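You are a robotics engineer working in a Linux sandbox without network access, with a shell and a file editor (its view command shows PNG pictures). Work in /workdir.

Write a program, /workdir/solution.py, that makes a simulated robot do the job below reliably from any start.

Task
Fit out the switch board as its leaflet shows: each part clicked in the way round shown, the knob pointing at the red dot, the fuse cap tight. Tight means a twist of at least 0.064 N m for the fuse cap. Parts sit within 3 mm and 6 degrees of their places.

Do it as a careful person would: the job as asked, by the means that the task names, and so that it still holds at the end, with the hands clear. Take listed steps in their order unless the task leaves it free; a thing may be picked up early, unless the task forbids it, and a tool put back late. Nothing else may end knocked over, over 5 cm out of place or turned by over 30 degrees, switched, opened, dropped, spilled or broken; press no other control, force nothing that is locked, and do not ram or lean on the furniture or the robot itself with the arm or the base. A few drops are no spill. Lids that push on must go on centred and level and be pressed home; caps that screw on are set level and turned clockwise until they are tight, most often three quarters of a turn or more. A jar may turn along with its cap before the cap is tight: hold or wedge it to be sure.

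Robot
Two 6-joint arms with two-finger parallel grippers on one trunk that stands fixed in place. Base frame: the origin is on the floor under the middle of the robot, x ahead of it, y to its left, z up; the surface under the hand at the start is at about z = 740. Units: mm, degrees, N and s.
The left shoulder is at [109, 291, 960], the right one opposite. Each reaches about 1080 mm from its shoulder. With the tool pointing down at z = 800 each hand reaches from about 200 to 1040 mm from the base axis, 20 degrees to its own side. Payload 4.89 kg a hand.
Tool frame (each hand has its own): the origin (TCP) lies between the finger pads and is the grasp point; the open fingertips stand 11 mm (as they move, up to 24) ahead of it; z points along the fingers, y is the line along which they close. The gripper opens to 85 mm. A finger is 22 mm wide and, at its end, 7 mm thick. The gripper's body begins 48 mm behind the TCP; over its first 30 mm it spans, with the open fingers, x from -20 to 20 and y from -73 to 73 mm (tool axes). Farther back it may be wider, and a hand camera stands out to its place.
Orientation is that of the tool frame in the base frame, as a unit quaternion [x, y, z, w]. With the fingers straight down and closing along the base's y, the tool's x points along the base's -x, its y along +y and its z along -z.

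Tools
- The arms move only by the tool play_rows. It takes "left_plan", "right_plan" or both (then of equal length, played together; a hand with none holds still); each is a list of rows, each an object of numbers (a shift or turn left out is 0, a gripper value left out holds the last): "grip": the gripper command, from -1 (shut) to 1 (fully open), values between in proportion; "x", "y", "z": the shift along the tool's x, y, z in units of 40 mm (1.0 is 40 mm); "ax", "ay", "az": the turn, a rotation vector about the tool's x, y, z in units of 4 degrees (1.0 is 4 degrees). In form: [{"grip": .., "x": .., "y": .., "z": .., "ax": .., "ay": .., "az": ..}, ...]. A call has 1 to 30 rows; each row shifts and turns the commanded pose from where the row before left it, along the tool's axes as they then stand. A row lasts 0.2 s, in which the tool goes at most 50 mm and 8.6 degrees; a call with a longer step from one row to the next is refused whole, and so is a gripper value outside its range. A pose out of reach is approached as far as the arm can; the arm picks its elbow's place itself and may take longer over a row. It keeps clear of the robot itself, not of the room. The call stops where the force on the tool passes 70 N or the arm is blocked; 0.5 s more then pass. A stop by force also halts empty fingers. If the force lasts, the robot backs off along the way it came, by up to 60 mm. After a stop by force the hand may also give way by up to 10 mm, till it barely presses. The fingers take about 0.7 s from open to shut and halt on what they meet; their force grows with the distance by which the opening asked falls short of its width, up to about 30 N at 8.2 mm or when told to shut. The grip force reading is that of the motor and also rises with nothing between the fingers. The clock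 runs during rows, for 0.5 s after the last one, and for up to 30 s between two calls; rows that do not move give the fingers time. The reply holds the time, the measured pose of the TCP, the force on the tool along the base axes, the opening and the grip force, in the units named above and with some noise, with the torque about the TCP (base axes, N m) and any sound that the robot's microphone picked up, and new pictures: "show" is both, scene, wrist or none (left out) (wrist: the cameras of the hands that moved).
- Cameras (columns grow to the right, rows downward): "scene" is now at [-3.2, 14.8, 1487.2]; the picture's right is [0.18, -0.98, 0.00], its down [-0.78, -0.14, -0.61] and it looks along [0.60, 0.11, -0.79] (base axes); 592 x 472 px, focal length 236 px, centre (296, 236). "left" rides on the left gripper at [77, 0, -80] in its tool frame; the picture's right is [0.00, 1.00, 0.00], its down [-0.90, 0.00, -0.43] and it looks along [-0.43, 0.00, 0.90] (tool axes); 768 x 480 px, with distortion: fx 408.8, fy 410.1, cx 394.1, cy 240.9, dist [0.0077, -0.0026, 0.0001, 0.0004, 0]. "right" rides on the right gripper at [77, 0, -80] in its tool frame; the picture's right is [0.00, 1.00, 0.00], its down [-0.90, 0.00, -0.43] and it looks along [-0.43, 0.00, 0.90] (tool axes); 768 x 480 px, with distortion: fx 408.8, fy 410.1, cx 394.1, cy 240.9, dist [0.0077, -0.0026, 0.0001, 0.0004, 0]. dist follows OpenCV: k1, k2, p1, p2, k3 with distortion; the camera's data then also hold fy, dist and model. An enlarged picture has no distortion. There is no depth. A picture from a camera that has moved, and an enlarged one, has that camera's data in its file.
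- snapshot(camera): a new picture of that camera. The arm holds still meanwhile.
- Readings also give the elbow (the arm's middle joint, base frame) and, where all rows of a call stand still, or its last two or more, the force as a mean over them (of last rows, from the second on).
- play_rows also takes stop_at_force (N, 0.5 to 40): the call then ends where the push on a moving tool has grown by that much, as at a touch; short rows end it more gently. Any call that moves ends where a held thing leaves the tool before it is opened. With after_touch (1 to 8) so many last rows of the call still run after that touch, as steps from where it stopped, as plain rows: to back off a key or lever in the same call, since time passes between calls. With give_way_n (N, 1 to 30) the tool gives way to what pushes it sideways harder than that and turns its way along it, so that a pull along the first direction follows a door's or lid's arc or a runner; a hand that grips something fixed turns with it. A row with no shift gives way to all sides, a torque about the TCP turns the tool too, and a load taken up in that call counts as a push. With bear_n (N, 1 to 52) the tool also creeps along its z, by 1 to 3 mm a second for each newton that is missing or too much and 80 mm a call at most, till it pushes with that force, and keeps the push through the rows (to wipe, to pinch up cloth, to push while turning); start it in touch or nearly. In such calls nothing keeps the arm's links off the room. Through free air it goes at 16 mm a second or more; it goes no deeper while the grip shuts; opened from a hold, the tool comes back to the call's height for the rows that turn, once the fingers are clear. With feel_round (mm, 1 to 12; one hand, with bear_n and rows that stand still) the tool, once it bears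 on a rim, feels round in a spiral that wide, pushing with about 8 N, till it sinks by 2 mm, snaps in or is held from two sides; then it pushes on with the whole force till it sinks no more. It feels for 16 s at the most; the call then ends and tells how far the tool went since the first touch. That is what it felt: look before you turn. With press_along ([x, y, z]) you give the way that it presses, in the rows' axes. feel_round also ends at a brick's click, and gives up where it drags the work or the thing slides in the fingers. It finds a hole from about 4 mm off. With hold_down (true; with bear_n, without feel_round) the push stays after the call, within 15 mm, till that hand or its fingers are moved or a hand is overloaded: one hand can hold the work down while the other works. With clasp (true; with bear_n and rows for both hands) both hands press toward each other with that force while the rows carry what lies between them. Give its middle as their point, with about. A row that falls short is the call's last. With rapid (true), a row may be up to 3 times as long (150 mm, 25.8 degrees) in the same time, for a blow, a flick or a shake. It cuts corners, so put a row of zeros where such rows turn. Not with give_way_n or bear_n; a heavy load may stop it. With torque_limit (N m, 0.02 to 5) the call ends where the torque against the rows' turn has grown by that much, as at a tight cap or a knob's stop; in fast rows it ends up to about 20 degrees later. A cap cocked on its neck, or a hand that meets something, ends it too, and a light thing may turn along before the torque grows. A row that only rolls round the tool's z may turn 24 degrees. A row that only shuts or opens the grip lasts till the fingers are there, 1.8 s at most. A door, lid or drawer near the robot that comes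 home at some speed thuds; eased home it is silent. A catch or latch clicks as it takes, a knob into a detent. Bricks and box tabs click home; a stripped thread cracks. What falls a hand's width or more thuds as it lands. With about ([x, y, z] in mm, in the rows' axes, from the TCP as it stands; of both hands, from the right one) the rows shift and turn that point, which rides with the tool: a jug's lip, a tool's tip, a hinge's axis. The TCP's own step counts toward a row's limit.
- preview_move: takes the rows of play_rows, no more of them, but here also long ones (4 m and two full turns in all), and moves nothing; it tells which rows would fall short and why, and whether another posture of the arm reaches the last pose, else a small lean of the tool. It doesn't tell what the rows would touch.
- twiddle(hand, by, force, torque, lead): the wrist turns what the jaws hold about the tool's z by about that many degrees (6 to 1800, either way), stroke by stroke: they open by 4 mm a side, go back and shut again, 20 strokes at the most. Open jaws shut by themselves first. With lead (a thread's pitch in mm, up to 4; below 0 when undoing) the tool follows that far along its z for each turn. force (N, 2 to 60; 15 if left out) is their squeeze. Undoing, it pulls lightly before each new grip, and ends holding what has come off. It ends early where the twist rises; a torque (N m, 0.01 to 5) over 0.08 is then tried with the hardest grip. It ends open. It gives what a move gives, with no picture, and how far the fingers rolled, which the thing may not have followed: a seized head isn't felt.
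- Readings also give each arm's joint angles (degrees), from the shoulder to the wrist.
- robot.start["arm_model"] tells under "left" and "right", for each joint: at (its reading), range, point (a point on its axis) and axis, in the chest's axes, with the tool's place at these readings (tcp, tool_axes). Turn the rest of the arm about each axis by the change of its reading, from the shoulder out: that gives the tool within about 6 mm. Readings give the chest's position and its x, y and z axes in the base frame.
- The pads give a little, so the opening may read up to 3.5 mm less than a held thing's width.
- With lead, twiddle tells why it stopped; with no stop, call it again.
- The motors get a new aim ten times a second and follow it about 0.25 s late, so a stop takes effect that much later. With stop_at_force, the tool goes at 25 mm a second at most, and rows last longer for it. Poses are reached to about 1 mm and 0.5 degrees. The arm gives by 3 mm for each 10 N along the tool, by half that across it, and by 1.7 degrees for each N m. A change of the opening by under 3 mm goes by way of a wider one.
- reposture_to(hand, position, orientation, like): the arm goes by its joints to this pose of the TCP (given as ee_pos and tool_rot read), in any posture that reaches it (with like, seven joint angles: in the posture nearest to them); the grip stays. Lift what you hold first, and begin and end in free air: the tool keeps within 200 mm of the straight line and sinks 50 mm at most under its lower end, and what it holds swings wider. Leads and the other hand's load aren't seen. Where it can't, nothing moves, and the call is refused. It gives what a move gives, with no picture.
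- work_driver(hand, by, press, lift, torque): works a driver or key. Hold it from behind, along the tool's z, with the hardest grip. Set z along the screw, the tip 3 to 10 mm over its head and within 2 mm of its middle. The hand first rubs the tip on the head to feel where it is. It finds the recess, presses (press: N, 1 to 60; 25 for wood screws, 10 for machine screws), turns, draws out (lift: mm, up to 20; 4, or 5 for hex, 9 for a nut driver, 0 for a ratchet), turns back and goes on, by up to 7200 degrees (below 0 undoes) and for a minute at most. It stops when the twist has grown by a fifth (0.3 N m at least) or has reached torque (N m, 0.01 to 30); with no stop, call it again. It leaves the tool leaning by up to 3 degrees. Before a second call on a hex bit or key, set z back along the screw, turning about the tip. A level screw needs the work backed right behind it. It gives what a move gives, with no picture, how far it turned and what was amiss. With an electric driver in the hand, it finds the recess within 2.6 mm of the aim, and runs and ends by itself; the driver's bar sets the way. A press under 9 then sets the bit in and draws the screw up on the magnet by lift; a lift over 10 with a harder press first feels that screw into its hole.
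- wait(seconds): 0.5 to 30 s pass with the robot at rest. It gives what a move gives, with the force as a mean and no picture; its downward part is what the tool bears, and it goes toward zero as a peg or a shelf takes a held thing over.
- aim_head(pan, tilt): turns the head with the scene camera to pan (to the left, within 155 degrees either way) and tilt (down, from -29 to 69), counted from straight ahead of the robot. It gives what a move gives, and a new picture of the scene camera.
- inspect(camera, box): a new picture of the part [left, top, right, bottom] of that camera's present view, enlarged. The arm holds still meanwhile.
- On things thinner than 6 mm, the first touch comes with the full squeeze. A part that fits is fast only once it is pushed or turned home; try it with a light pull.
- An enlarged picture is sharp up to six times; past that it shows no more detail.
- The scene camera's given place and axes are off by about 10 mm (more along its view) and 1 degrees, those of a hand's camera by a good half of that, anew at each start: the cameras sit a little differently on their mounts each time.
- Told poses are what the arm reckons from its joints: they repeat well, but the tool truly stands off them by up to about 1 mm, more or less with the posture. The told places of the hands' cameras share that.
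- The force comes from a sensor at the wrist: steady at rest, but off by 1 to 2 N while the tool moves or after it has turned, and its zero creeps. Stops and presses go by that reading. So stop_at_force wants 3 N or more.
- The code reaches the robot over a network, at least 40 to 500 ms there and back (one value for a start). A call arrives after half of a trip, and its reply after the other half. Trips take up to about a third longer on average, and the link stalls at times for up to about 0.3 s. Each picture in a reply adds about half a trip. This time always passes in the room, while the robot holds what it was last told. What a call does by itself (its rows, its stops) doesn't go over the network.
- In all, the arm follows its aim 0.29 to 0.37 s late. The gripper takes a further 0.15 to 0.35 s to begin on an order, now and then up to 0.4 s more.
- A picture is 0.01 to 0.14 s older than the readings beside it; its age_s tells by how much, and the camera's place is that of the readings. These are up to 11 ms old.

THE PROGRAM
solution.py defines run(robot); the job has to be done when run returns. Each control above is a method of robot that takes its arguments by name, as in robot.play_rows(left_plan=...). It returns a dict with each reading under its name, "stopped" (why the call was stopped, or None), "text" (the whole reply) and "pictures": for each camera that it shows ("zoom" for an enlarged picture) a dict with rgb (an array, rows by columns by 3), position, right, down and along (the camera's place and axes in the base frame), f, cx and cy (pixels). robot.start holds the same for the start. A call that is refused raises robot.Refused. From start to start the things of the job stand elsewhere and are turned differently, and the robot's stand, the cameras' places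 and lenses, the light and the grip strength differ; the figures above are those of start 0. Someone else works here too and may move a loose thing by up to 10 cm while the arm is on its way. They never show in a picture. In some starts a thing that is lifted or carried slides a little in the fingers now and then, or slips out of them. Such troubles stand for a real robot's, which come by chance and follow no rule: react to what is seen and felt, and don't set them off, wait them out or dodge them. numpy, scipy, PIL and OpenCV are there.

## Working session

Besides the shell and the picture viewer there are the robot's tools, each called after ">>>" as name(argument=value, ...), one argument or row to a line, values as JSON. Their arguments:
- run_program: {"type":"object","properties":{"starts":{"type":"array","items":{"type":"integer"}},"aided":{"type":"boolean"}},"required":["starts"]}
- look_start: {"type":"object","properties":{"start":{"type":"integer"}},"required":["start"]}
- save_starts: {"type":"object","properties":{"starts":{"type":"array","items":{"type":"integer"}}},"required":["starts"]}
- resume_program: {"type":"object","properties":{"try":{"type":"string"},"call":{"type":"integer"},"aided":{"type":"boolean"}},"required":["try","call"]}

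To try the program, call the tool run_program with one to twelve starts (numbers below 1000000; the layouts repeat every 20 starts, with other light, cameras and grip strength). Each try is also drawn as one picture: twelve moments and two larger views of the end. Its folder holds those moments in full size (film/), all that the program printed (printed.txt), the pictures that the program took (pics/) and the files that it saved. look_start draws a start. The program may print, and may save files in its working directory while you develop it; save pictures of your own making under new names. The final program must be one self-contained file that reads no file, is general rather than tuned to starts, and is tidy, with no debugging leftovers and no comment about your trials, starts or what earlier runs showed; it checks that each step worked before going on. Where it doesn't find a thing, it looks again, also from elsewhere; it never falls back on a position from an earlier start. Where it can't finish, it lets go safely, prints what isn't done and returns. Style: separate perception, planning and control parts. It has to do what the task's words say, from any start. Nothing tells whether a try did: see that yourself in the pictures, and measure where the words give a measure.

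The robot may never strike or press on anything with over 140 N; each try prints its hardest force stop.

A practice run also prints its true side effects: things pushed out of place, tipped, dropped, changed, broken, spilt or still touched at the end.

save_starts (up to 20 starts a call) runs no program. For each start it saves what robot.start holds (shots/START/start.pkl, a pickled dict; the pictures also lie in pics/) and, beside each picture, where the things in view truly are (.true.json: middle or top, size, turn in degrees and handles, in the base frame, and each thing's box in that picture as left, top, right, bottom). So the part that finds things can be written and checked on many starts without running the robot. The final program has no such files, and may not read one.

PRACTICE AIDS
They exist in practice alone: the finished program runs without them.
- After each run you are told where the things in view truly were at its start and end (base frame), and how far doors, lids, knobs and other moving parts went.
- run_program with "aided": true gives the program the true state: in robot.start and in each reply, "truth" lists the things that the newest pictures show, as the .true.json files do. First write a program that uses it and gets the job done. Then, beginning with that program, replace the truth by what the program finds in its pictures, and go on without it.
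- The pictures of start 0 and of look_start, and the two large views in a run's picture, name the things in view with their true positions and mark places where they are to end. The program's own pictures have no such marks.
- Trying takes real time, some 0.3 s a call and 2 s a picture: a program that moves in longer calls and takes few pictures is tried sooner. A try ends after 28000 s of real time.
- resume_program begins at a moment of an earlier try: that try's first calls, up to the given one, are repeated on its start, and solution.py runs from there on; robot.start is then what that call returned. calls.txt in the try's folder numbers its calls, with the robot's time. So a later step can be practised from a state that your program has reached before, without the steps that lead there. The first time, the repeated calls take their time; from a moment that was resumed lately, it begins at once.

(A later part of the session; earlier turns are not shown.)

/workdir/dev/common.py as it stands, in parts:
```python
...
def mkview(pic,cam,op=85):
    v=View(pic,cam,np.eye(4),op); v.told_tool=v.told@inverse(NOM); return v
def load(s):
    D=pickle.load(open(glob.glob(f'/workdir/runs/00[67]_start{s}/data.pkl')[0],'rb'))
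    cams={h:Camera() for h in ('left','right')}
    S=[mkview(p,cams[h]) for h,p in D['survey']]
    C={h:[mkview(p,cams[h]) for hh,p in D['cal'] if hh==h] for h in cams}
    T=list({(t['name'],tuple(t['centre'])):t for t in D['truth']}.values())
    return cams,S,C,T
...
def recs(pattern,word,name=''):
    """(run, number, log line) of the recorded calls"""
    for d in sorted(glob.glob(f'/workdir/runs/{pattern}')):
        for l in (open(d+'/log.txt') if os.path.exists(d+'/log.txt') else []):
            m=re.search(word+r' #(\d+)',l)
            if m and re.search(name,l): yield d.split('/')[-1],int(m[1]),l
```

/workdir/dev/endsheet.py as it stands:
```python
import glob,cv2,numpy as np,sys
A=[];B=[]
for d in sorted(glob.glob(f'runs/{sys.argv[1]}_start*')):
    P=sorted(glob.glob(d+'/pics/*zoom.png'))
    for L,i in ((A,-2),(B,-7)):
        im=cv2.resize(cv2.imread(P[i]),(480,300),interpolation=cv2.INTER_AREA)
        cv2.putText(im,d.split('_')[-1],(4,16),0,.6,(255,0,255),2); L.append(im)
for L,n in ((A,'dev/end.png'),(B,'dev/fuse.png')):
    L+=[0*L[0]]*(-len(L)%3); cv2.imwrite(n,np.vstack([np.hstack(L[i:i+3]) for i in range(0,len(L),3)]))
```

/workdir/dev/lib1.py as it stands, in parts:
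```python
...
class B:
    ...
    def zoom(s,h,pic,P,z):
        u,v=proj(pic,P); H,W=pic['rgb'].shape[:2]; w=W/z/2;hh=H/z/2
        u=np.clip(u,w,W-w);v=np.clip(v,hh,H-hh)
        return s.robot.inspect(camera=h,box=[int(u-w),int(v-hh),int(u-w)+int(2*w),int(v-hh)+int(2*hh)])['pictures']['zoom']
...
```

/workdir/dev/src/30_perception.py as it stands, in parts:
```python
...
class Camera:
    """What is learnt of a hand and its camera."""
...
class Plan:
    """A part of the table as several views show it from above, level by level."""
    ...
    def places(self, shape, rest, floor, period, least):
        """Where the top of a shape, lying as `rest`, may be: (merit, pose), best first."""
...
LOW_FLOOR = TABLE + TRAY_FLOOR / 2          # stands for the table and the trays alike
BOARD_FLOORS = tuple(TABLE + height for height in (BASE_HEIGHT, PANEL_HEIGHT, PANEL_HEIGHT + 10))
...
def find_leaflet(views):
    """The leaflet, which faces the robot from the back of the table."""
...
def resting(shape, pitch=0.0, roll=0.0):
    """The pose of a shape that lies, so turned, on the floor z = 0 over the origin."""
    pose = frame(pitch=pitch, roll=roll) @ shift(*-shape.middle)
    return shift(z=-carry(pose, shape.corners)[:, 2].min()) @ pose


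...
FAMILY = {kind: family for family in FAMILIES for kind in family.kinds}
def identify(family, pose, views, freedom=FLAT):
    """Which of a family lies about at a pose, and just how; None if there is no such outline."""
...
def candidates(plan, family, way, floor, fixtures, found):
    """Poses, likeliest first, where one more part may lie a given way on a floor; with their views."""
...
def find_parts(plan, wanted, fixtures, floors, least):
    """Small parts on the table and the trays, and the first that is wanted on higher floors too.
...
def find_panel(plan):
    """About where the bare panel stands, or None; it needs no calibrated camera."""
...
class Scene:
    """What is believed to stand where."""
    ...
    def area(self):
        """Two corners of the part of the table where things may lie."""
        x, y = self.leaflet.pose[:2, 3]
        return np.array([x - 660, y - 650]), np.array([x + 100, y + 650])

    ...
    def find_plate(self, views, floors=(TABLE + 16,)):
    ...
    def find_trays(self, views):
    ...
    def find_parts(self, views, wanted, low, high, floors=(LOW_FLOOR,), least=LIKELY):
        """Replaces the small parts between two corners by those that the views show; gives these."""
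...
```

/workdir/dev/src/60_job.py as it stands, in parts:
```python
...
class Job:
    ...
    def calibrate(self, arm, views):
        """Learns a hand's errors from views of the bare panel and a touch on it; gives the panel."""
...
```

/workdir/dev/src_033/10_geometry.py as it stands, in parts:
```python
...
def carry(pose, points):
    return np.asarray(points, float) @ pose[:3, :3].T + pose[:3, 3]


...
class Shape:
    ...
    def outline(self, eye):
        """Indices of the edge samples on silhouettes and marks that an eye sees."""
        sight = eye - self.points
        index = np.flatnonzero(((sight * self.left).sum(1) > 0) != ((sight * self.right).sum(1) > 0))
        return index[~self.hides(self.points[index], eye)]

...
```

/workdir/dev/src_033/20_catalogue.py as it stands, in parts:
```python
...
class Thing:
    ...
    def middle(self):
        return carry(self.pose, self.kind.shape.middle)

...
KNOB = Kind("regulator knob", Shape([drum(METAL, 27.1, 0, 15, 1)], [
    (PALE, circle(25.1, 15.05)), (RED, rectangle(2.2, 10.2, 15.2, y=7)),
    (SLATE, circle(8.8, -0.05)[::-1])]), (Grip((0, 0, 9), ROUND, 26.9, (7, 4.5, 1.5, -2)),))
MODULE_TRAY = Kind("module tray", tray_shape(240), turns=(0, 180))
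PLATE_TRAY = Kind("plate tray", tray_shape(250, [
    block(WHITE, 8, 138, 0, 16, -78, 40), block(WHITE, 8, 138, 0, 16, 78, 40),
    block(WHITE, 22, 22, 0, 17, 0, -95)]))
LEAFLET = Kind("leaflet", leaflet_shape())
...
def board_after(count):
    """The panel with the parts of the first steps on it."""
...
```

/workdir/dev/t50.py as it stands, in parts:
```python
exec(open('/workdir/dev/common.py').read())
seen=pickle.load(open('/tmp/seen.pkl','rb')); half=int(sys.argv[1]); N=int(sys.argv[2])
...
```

```bash
cd /workdir && python3 - <<'E'
import glob,json,numpy as np,cv2
F=sorted(glob.glob('runs/037_start102/pics/*zoom.json'))
L=[]
for f in F[63:]:
    j=json.load(open(f)); d=np.array((565,-333,758))-j['position']
    u=np.array((j['cx']+j['f']*(d@j['right'])/(d@j['along']),j['cy']+j['f']*(d@j['down'])/(d@j['along'])))
    n=f.split('/')[-1][:3]
    print(n,np.round(j['position']).astype(int).tolist(),round(j['f']),end='; ')
    im=cv2.imread(f[:-4]+'png')
    if 0<u[0]<768 and 0<u[1]<480 and len(L)<30:
        s=int(120*j['f']/np.linalg.norm(d)); c=cv2.resize(cv2.getRectSubPix(im,(s,s),tuple(map(float,u))),(200,200),interpolation=cv2.INTER_CUBIC)
        cv2.putText(c,n,(4,16),0,.6,(255,0,255),2); L.append(c)
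L+=[0*L[0]]*(-len(L)%6); cv2.imwrite('dev/k102.png',np.vstack([np.hstack(L[i:i+6]) for i in range(0,len(L),6)]))
E
```

```text
352 [580, -63, 1017] 411; 354 [486, -37, 1090] 411; 356 [286, -147, 997] 411; 358 [513, -182, 1088] 411; 361 [610, -60, 1149] 411; 363 [761, -110, 1148] 411; 365 [719, -219, 1148] 411; 367 [501, -241, 1148] 411; 369 [390, -129, 1149] 411; 372 [610, 499, 1150] 411; 374 [760, 450, 1150] 411; 376 [719, 341, 1150] 411; 378 [500, 319, 1149] 411; 380 [390, 430, 1150] 411; 383 [634, 34, 1009] 411; 385 [496, 18, 953] 411; 387 [615, -56, 1010] 411; 390 [805, -4, 910] 1309; 392 [651, 66, 1090] 411; 395 [424, 40, 999] 411; 397 [618, -79, 1090] 411; 399 [634, 38, 1028] 411; 401 [496, 24, 972] 411; 403 [614, -50, 1028] 411; 407 [611, -178, 1146] 411; 409 [760, -231, 1148] 411; 411 [721, -340, 1149] 411; 413 [501, -361, 1148] 411; 415 [390, -250, 1148] 411; 418 [610, 379, 1149] 411; 420 [760, 330, 1150] 411; 422 [720, 220, 1150] 411; 424 [500, 198, 1151] 411; 426 [389, 310, 1149] 411; 429 [690, 204, 970] 411; 431 [740, 116, 989] 411; 433 [785, 244, 1091] 411; 435 [563, 188, 999] 411; 437 [772, 98, 1090] 411; 439 [796, 177, 1091] 411; 442 [574, 130, 999] 411; 444 [778, 31, 1091] 411; 447 [611, -121, 1149] 411; 449 [761, -171, 1148] 411; 451 [720, -280, 1149] 411; 453 [500, -300, 1148] 411; 455 [391, -190, 1150] 411; 458 [611, 440, 1150] 411; 461 [760, 390, 1150] 411; 463 [719, 280, 1150] 411; 465 [499, 261, 1150] 411; 467 [390, 370, 1151] 411; 469 [615, 26, 1026] 411; 471 [475, 14, 970] 411; 473 [592, -62, 1027] 411; 476 [742, 298, 994] 411; 478 [682, 216, 973] 411; 480 [732, 128, 992] 411; 482 [776, 255, 1091] 411; 484 [556, 198, 998] 411; 486 [765, 110, 1090] 411; 489 [611, -61, 1150] 411; 491 [761, -110, 1149] 411; 493 [720, -220, 1149] 411; 495 [500, -240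, 1148] 411; 497 [391, -129, 1148] 411; 501 [610, 500, 1148] 411; 503 [760, 450, 1150] 411; 505 [718, 340, 1149] 411; 507 [500, 319, 1151] 411; 509 [390, 431, 1149] 411; 511 [634, 32, 1010] 411; 513 [496, 19, 954] 411; 515 [614, -56, 1009] 411; 518 [677, 50, 954] 411; 520 [748, -23, 995] 411; 522 [778, 155, 1067] 411; 524 [564, 53, 999] 411; 526 [762, -57, 1089] 411; 529 [611, -180, 1148] 411; 531 [762, -230, 1149] 411; 533 [720, -340, 1148] 411; 535 [501, -360, 1149] 411; 537 [390, -250, 1149] 411; 540 [609, 380, 1150] 411; 542 [759, 330, 1149] 411; 544 [720, 221, 1150] 411; 546 [500, 199, 1150] 411; 548 [390, 310, 1150] 411; 
```

View /workdir/dev/k102.png

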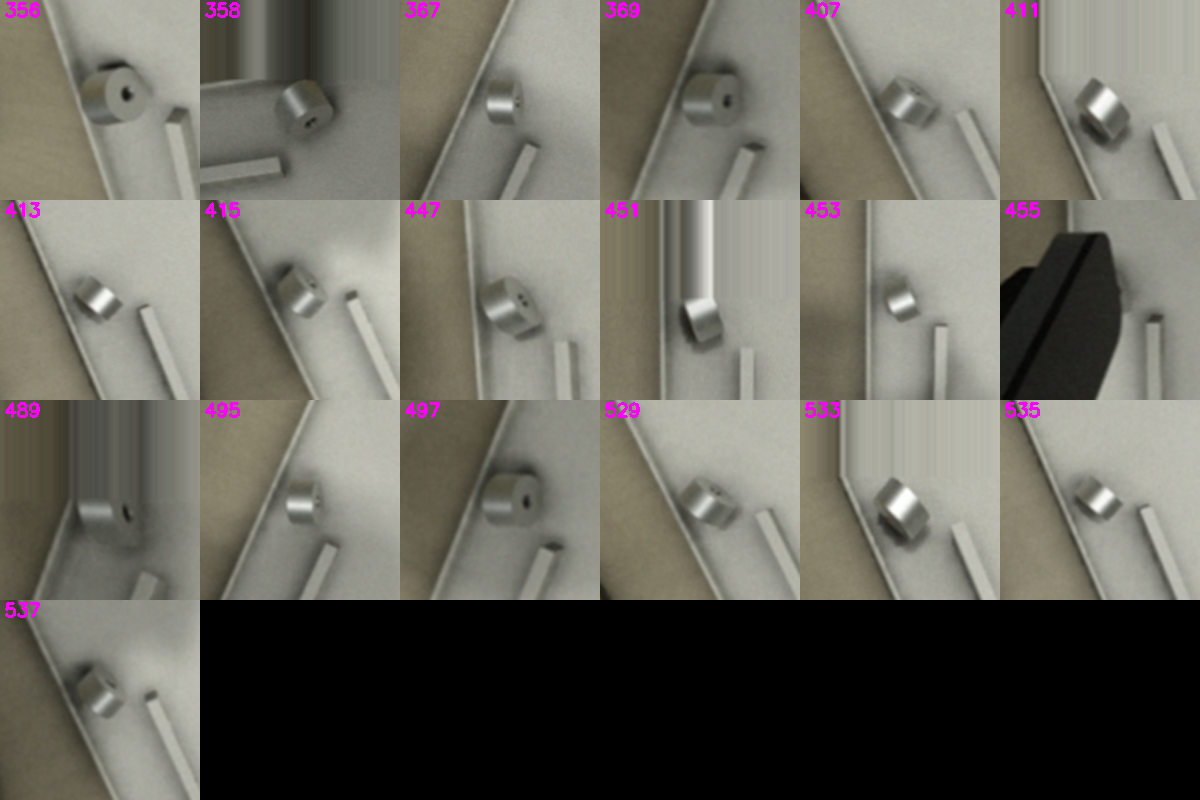

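```bash
cd /workdir && cat > dev/replay.py <<'E'
exec(open('/workdir/dev/common.py').read())
def replay(run):
    """views of a plain run, with cameras calibrated anew, and the scene at the start"""
    F=sorted(glob.glob(f'/workdir/runs/{run}/pics/*zoom.json')); cams={1:Camera(),-1:Camera()}
    def V(f,side):
        j=json.load(open(f)); j['rgb']=cv2.imread(f[:-4]+'png')[:,:,::-1]; v=mkview(j,cams[side]); v.n=int(f.split('/')[-1][:3]); return v
    def get(n,side): return V(f'/workdir/runs/{run}/pics/{n:03d}_zoom.json',side)
    f=f'/tmp/replay_{run}.pkl'; sc=Scene()
    if not os.path.exists(f):
        views=[V(f,s) for f,s in zip(F,[-1]*5+[1]*11+[-1]*6)]
        sc.leaflet=find_leaflet(views[:10]); sc.board=find_panel(Plan(views[:10],*sc.area,4))
        for s in (1,-1):
            own=[v for v in views if v.camera is cams[s]]
            sc.board=calibrate(cams[s],own,calibrate(cams[s],own,sc.board,24),8)
        sc.leaflet=find_leaflet(views); sc.find_plate(views); sc.find_trays(views)
        pickle.dump(({s:c.__dict__ for s,c in cams.items()},sc.leaflet.pose,sc.board.pose,[t.pose for t in sc.trays],sc.bare),open(f,'wb'))
    cd,lp,bp,tp,sc.bare=pickle.load(open(f,'rb'))
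    for s in cams: cams[s].__dict__.update(cd[s])
    sc.leaflet=Thing(LEAFLET,lp); sc.board=Thing(board_after(0),bp); sc.trays=[Thing(k,p) for k,p in zip((MODULE_TRAY,PLATE_TRAY),tp)]
    return sc,get
def D(t): return t and f'<{t.kind.name} {t.middle.round()} t{t.tilt:.0f} s{t.score:.2f}>'
E
cat > dev/t51.py <<'E'
exec(open('/workdir/dev/replay.py').read())
sc,get=replay('037_start102'); sc.board=Thing(board_after(13),sc.board.pose); print([D(t) for t in sc.fixtures])
P=np.array((565,-333,758.)); fam=FAMILY[KNOB]
for R,Lf in (((361,363,365,367,369),(372,374,376,378,380)),((407,409,411,413,415),(418,420,422,424,426)),((447,449,451,453,455),(458,461,463,465,467))):
    views=[get(n,-1) for n in R]+[get(n,1) for n in Lf]
    for v in views: v.covers=sc.fixtures
    plan=Plan(views,sc.area[0]-30,sc.area[1]+30,1.5)
    for way in fam.ways:
        pl=plan.places(fam.outline,resting(fam.outline,*way[:2]),LOW_FLOOR,way[2],0.12)
        print(way,len(pl),[(i,round(m,2),carry(p,fam.outline.middle).round().tolist()) for i,(m,p) in enumerate(pl) if np.linalg.norm(carry(p,fam.outline.middle)[:2]-P[:2])<14],[round(m,2) for m,p in pl[:8]])
        for i,(p,vs) in enumerate(candidates(plan,fam,way,LOW_FLOOR,sc.fixtures,[])):
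            near=np.linalg.norm(carry(p,fam.outline.middle)[:2]-P[:2])<14
            if near or i<6:
                t=identify(fam,p,vs); print('   ',i,near,carry(p,fam.outline.middle).round(),D(t),t and [round(f(KNOB.shape,t.pose,vs),2) for f in (support,discord,likeness,clutter)])
    t0=time.process_time(); print([D(t) for t in sc.find_parts(views,[KNOB],*sc.area,(LOW_FLOOR,*BOARD_FLOORS))],time.process_time()-t0)
E
python3 dev/t51.py
```

```text
['<mounting panel [629.  22. 784.] t0 s1.00>', '<leaflet [896.  72. 873.] t0 s1.00>', '<module tray [627. 341. 747.] t0 s1.00>', '<plate tray [ 615. -232.  748.] t0 s1.00>', '<face plate [ 698. -294.  759.] t2 s0.62>']
(0, 0, 0) 18 [(1, np.float64(0.23), [566.0, -335.0, 750.0]), (5, np.float64(0.16), [558.0, -339.0, 750.0])] [np.float64(0.38), np.float64(0.23), np.float64(0.23), np.float64(0.22), np.float64(0.16), np.float64(0.16), np.float64(0.15), np.float64(0.15)]
    0 True [ 566. -335.  752.] <regulator knob [ 567. -334.  752.] t0 s-0.15> [np.float64(0.5), np.float64(0.34), np.float64(0.07), np.float64(0.17)]
    1 False [ 579. -497.  748.] <regulator knob [ 578. -497.  748.] t0 s-0.50> [np.float64(0.43), np.float64(0.78), np.float64(0.16), np.float64(0.14)]
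    2 False [ 477. -516.  748.] None None
    3 False [ 581. -567.  748.] <regulator knob [ 573. -572.  747.] t0 s-0.41> [np.float64(0.36), np.float64(0.73), np.float64(0.24), np.float64(0.05)]
    4 True [ 558. -339.  752.] <regulator knob [ 561. -341.  751.] t0 s-0.14> [np.float64(0.5), np.float64(0.39), np.float64(0.19), np.float64(0.2)]
    5 False [ 479. -522.  748.] <regulator knob [ 478. -525.  747.] t0 s-0.48> [np.float64(0.39), np.float64(0.76), np.float64(0.14), np.float64(0.07)]
(180, 0, 0) 8 [(2, np.float64(0.18), [560.0, -339.0, 750.0]), (3, np.float64(0.18), [567.0, -335.0, 750.0])] [np.float64(0.26), np.float64(0.2), np.float64(0.18), np.float64(0.18), np.float64(0.16), np.float64(0.14), np.float64(0.14), np.float64(0.13)]
    0 False [ 579. -498.  748.] <regulator knob [ 583. -506.  747.] t180 s-0.30> [np.float64(0.45), np.float64(0.78), 0.5, np.float64(0.18)]
    1 True [ 560. -339.  752.] <regulator knob [ 566. -334.  752.] t180 s0.15> [np.float64(0.49), np.float64(0.27), 0.5, np.float64(0.18)]
    2 True [ 567. -335.  752.] <regulator knob [ 567. -334.  752.] t180 s0.15> [np.float64(0.48), np.float64(0.24), 0.5, np.float64(0.2)]
    3 False [ 479. -516.  748.] None None
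    4 False [ 548. -503.  748.] <regulator knob [ 548. -504.  747.] t180 s-0.25> [np.float64(0.36), np.float64(0.77), 0.5, np.float64(0.0)]
    5 False [ 633. -548.  748.] <regulator knob [ 633. -548.  747.] t180 s-0.36> [np.float64(0.39), np.float64(0.76), 0.5, np.float64(0.2)]
(90, 0, 360) 5 [] [np.float64(0.16), np.float64(0.16), np.float64(0.15), np.float64(0.14), np.float64(0.14)]
    0 False [ 605. -575.  754.] <regulator knob [ 605. -577.  754.] t90 s0.09> [np.float64(0.7), np.float64(0.77), 0.5, np.float64(0.0)]
    1 False [ 557. -519.  754.] <regulator knob [ 564. -526.  754.] t90 s-0.40> [np.float64(0.43), np.float64(0.78), np.float64(0.21), np.float64(0.04)]
    2 False [ 581. -542.  754.] <regulator knob [ 582. -550.  754.] t90 s-0.15> [np.float64(0.46), np.float64(0.76), 0.5, np.float64(0.0)]
    3 False [ 596. -305.  758.] <regulator knob [ 594. -308.  758.] t90 s0.06> [np.float64(0.44), np.float64(0.2), np.float64(0.18), np.float64(0.05)]
['<regulator knob [813. -27. 778.] t90 s0.59>', '<regulator knob [814. -87. 777.] t90 s0.31>'] 23.802637831
(0, 0, 0) 14 [(1, np.float64(0.26), [566.0, -333.0, 750.0]), (5, np.float64(0.16), [557.0, -341.0, 750.0])] [np.float64(0.29), np.float64(0.26), np.float64(0.19), np.float64(0.18), np.float64(0.16), np.float64(0.16), np.float64(0.15), np.float64(0.15)]
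    0 True [ 566. -333.  752.] <regulator knob [ 564. -333.  752.] t0 s-0.24> [np.float64(0.49), np.float64(0.41), np.float64(0.1), np.float64(0.24)]
    1 False [ 645. -509.  748.] <regulator knob [ 647. -507.  747.] t0 s-0.38> [np.float64(0.46), np.float64(0.79), np.float64(0.17), np.float64(0.01)]
    2 False [500. 574. 748.] <regulator knob [503. 575. 747.] t0 s-0.23> [np.float64(0.46), np.float64(0.79), np.float64(0.42), np.float64(0.02)]
    3 False [525. 567. 748.] <regulator knob [526. 569. 748.] t0 s-0.41> [np.float64(0.39), np.float64(0.86), np.float64(0.31), np.float64(0.0)]
    4 True [ 557. -341.  752.] <regulator knob [ 562. -340.  751.] t0 s-0.16> [np.float64(0.49), np.float64(0.41), np.float64(0.21), np.float64(0.21)]
    5 False [ 653. -498.  748.] <regulator knob [ 647. -507.  747.] t0 s-0.38> [np.float64(0.46), np.float64(0.79), np.float64(0.17), np.float64(0.01)]
(180, 0, 0) 7 [(0, np.float64(0.23), [566.0, -333.0, 750.0]), (6, np.float64(0.12), [557.0, -339.0, 750.0])] [np.float64(0.23), np.float64(0.21), np.float64(0.2), np.float64(0.14), np.float64(0.14), np.float64(0.12), np.float64(0.12)]
    0 True [ 566. -333.  752.] <regulator knob [ 565. -333.  752.] t180 s0.04> [np.float64(0.49), np.float64(0.34), 0.5, np.float64(0.24)]
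    1 False [498. 568. 748.] <regulator knob [502. 575. 747.] t180 s-0.20> [np.float64(0.46), np.float64(0.76), 0.5, np.float64(0.07)]
    2 False [501. 574. 748.] <regulator knob [504. 583. 747.] t180 s-0.31> [np.float64(0.49), np.float64(0.83), 0.5, np.float64(0.18)]
    3 False [ 648. -503.  748.] <regulator knob [ 647. -507.  747.] t180 s-0.20> [np.float64(0.47), np.float64(0.78), 0.5, np.float64(0.07)]
    4 True [ 557. -339.  752.] <regulator knob [ 562. -340.  751.] t180 s0.13> [np.float64(0.51), np.float64(0.23), 0.5, np.float64(0.29)]
(90, 0, 360) 2 [] [np.float64(0.13), np.float64(0.13)]
['<regulator knob [839. 196. 823.] t90 s0.30>'] 55.071708325
(0, 0, 0) 13 [(0, np.float64(0.32), [566.0, -333.0, 750.0])] [np.float64(0.32), np.float64(0.31), np.float64(0.26), np.float64(0.19), np.float64(0.17), np.float64(0.17), np.float64(0.15), np.float64(0.15)]
    0 True [ 566. -333.  752.] <regulator knob [ 566. -332.  751.] t0 s-0.22> [np.float64(0.48), np.float64(0.39), np.float64(0.12), np.float64(0.23)]
    1 False [ 477. -518.  748.] <regulator knob [ 479. -521.  747.] t0 s-0.47> [np.float64(0.36), np.float64(0.78), np.float64(0.16), np.float64(0.01)]
    2 False [972. 304. 748.] <regulator knob [975. 299. 747.] t0 s-0.28> [np.float64(0.34), np.float64(0.52), np.float64(0.16), np.float64(0.0)]
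    3 False [ 647. -507.  748.] <regulator knob [ 647. -508.  748.] t0 s-0.30> [np.float64(0.51), np.float64(0.79), np.float64(0.21), np.float64(0.01)]
    4 False [ 548. -501.  748.] <regulator knob [ 549. -500.  748.] t0 s-0.52> [np.float64(0.37), np.float64(0.8), np.float64(0.08), np.float64(0.0)]
    5 False [ 584. -501.  748.] <regulator knob [ 583. -497.  747.] t0 s-0.54> [np.float64(0.42), np.float64(0.78), np.float64(0.1), np.float64(0.14)]
(180, 0, 0) 7 [(0, np.float64(0.24), [566.0, -333.0, 750.0])] [np.float64(0.24), np.float64(0.23), np.float64(0.17), np.float64(0.16), np.float64(0.16), np.float64(0.15), np.float64(0.14)]
    0 True [ 566. -333.  752.] <regulator knob [ 565. -331.  751.] t180 s0.04> [np.float64(0.45), np.float64(0.3), 0.5, np.float64(0.25)]
    1 False [ 479. -518.  748.] None None
    2 False [600. 561. 748.] <regulator knob [600. 568. 748.] t180 s-0.26> [np.float64(0.44), np.float64(0.77), 0.5, np.float64(0.11)]
    3 False [ 648. -503.  748.] <regulator knob [ 647. -507.  747.] t180 s-0.14> [np.float64(0.52), np.float64(0.77), 0.5, np.float64(0.06)]
    4 False [972. 304. 748.] None None
    5 False [ 548. -501.  748.] None None
(90, 0, 360) 2 [] [np.float64(0.12), np.float64(0.12)]
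['<regulator knob [840. 172. 797.] t76 s0.60>', '<regulator knob [832. 209. 826.] t90 s0.40>', '<regulator knob [620. -22. 823.] t90 s0.38>'] 48.65840991900001
```

```bash
cd /workdir && ls dev | tr '\n' ' '; cat dev/drops.py; cat dev/dl.sh; du -sh runs; cat > dev/t52.py <<'E'
exec(open('/workdir/dev/common.py').read())
import collections
for r,n,l in recs('0[23]*','find_parts'):
    T=re.findall(r"\('([a-z ]+)', \(([-\d., ]+)\), (\S+), (\d+)\)",l.split('TRUE')[-1])
    T=[t for t in T if int(t[3])>20 and t[0] in('regulator knob','fuse cap','white fuse')]
    if T: print(r,n,T[0],l.split('->')[1].split('TRUE')[0][:90])
E
python3 dev/t52.py
```

```text
NOTES.md build.sh common.py debug.py dims.py dl.sh drops.py ed.py end.png endsheet.py endsheet2.py final_036.py fuse.png fuse2.png ins.py k102.png knob.py lg.sh lib0.py lib1.py m.png m1.png m2.png m20.png m22.png m30.png miss.png mos.py o1.txt o2.txt replay.py scenes0.png scenes1.png sl.py src src_024 src_031 src_033 st.py sum.py sum.txt sv.py t1.py t10.py t11.py t12.py t13.py t14.py t15.py t16.py t17.py t18.py t19.py t2.py t20.py t21.py t22.py t23.py t24.py t25.py t26.py t3.py t30.py t31.py t32.py t33.py t34.py t35.py t36.py t37.py t38.py t39.py t4.py t40.py t41.py t42.py t43.py t44.py t45.py t46.py t47.py t48.py t49.py t5.py t50.py t51.py t6.py t7.py t8.py t9.py vis0.py x_knob.py 

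# ---- fault injection for practice: lets each part go once while it is carried
_D={'done':set(),'rng':None}
_play=Arm.play
def _play2(s,rows,**o):
    job=_G['job']
    if _D['rng'] is None: _D['rng']=np.random.default_rng(int(s.first_view.image.sum())%100000)
    if s.load and not o and len(rows)>6 and job.done not in _D['done'] and job.done>=3 and not _D.get('off'):
        _D['done'].add(job.done); rng=_D['rng']
        k=int(rng.integers(0,len(rows)-3)) if rng.random()<0.75 else -int(rng.integers(0,2))
        rows=[{} for _ in range(-k)]+[dict(r) for r in rows]+[{} for _ in range(6)]; _log('DROP',k,len(rows)); k=max(k,0)
        rows[k]['grip']=grip_command(s.width+9); rows[k+2]['grip']=-1; rows=rows[:k+4]+[{},{},{}]
    return _play(s,rows,**o)
Arm.play=_play2
_persist=Job.persist
def _persist2(s,action,*a,attempts):
    try: _persist(s,action,*a,attempts=6)
    except Setback as e:
        if not a: raise
        _log('SETBACK GAVE UP',e); raise
Job.persist=_persist2
_locate=Job.locate
def _locate2(s,kind):
    if _D.get('lost')==s.done: raise Setback('still lost')
    try: return _locate(s,kind)
    except Setback as e:
        if 'to be found' in str(e): _D['lost']=s.done
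        raise
Job.locate=_locate2
_recover=Job.recover
Job.recover=lambda s,e: None if _D.get('lost')==s.done else _recover(s,e)
for d in /workdir/runs/$1_start*; do echo == $(basename $d) drops $(grep -c DROP $d/log.txt) $(grep END $d/log.txt); grep -E "SETBACK|Traceback|Error|passed its limit" $d/log.txt | grep -v "slipped from\|still lost" | awk '{$2="";$3="";print}' | cut -c1-110; done
7.1G	runs
024_start42 78 ('fuse cap', '628.0, -296.0, 753.0', '-146.0', '180')  (<regulator knob [ 504.3 -135.   744. ] y-17.1 t0.0 s0.88> <fuse cap [ 626.9 -295.9  762.
024_start42 79 ('fuse cap', '628.0, -296.0, 753.0', '-146.0', '180')  () 
024_start42 80 ('fuse cap', '628.0, -296.0, 753.0', '-146.0', '180')  (<regulator knob [ 504.6 -135.   744. ] y-15.3 t0.0 s0.85> <fuse cap [ 627.  -295.7  762.
024_start42 81 ('fuse cap', '628.0, -296.0, 753.0', '-146.0', '180')  () 
031_start40 125 ('fuse cap', '508.0, -328.0, 753.0', '-119.0', '90')  (<fuse cap [ 504.3 -337.   753.6] y62.0 t90.0 s0.31> <fuse [ 548.6 -225.1  744. ] y-89.9 
031_start40 126 ('fuse cap', '508.0, -328.0, 753.0', '-119.0', '90')  () 
031_start40 127 ('fuse cap', '508.0, -328.0, 753.0', '-119.0', '90')  (<regulator knob [ 428.5 -148.3  740. ] y-142.2 t0.0 s0.88> <fuse cap [ 513.1 -319.9  753
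031_start40 128 ('fuse cap', '508.0, -328.0, 753.0', '-119.0', '90')  () 
031_start42 96 ('fuse cap', '552.0, -181.0, 753.0', '-103.0', '180')  (<regulator knob [ 504.6 -135.4  744. ] y-17.3 t0.0 s0.90> <fuse cap [ 551.5 -181.6  762.
031_start42 97 ('fuse cap', '552.0, -181.0, 753.0', '-103.0', '180')  (<regulator knob [ 504.8 -135.2  744. ] y-16.8 t0.0 s0.95>) 
031_start42 98 ('fuse cap', '552.0, -181.0, 753.0', '-103.0', '180')  (<regulator knob [ 504.8 -135.1  744. ] y-16.9 t0.0 s0.82> <fuse cap [ 551.8 -181.4  762.
031_start42 99 ('fuse cap', '552.0, -181.0, 753.0', '-103.0', '180')  (<regulator knob [ 504.8 -135.1  744. ] y-16.7 t0.0 s0.92> <fuse cap [ 551.8 -181.4  762.
031_start42 101 ('fuse cap', '376.0, -97.0, 749.0', '5.0', '88')  (<fuse cap [375.5 -88.5 749.6] y-90.6 t90.0 s0.55>) 
031_start43 80 ('white fuse', '548.0, -278.0, 747.0', '-34.0', '90')  (<regulator knob [ 483.4 -237.9  740. ] y-52.1 t0.0 s0.90> <fuse cap [ 551.5 -340.7  744.
031_start43 82 ('white fuse', '548.0, -278.0, 747.0', '-34.0', '90')  (<regulator knob [ 483.7 -238.   740. ] y-52.2 t0.0 s0.88> <fuse cap [ 551.8 -340.8  744.
031_start43 84 ('white fuse', '548.0, -278.0, 747.0', '-34.0', '90')  (<regulator knob [ 483.2 -237.9  740. ] y-52.2 t0.0 s0.92> <fuse cap [ 551.4 -340.6  744.
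```

```bash
cd /workdir && cmp solution.py dev/final_036.py && echo same && wc -l solution.py dev/src/* && ls runs/037* | head -40 && cat dev/endsheet2.py
```

```text
same
  2138 solution.py
   228 dev/src/10_geometry.py
   221 dev/src/20_catalogue.py
   775 dev/src/30_perception.py
   271 dev/src/40_planning.py
   172 dev/src/50_control.py
   461 dev/src/60_job.py
  4266 total
runs/037_start100:
calls.txt
film
film.png
pics
printed.txt
solution.py

runs/037_start101:
calls.txt
film
film.png
pics
printed.txt
solution.py

runs/037_start102:
calls.txt
film
film.png
pics
printed.txt
solution.py

runs/037_start103:
calls.txt
film
film.png
pics
printed.txt
solution.py

runs/037_start105:
calls.txt
film
film.png
pics
printed.txt
solution.py

import glob,cv2,numpy as np,sys
L=[]
for d in sorted(glob.glob(f'runs/{sys.argv[1]}_start*')):
    P=sorted(glob.glob(d+'/pics/*zoom.png')); im=cv2.imread(P[-6]); h,w=im.shape[:2]
    im=cv2.resize(im[:h//2,w//2-h//4:w//2+h//4],(220,220),interpolation=cv2.INTER_AREA); im=np.uint8(255*(im/255)**.6)
    cv2.putText(im,d.split('_')[-1],(4,16),0,.6,(255,0,255),2)
    s=cv2.imread(sorted(glob.glob(d+'/film/11_*'))[0]); hsv=cv2.cvtColor(s,cv2.COLOR_BGR2HSV)
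    m=cv2.GaussianBlur(np.float32((hsv[...,0]<17)&(hsv[...,1]>150)&(hsv[...,2]>90)),(0,0),2); m[:100]=0; m[:,:150]=0
    v,u=np.unravel_index(m.argmax(),m.shape)
    L+=[im,cv2.resize(cv2.getRectSubPix(s,(56,56),(float(u),float(v))),(220,220),interpolation=cv2.INTER_CUBIC)]
L+=[0*L[0]]*(-len(L)%6); cv2.imwrite('dev/fuse2.png',np.vstack([np.hstack(L[i:i+6]) for i in range(0,len(L),6)]))
```

```bash
cd /workdir && python3 dev/endsheet2.py 037 && python3 dev/endsheet.py 037; for d in runs/037_*; do echo == $d; cat $d/printed.txt; done
```

```text
== runs/037_start100
All parts are fitted, the fuse cap is tight and the knob points at the red dot.
== runs/037_start101
All parts are fitted, the fuse cap is tight and the knob points at the red dot.
== runs/037_start102
Looking again because the regulator knob slipped from the grip.
Looking again because the regulator knob is not where it was seen.
Looking again because no regulator knob is to be found.
Looking again because the fingers cannot get at the regulator knob.
Looking again because no regulator knob is to be found.
Looking again because no regulator knob is to be found.
Stopped because no regulator knob is to be found. Not fitted: regulator knob.
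== runs/037_start103
All parts are fitted, the fuse cap is tight and the knob points at the red dot.
== runs/037_start105
All parts are fitted, the fuse cap is tight and the knob points at the red dot.
== runs/037_start93
All parts are fitted, the fuse cap is tight and the knob points at the red dot.
== runs/037_start95
All parts are fitted, the fuse cap is tight and the knob points at the red dot.
== runs/037_start96
All parts are fitted, the fuse cap is tight and the knob points at the red dot.
== runs/037_start97
All parts are fitted, the fuse cap is tight and the knob points at the red dot.
== runs/037_start98
All parts are fitted, the fuse cap is tight and the knob points at the red dot.
```

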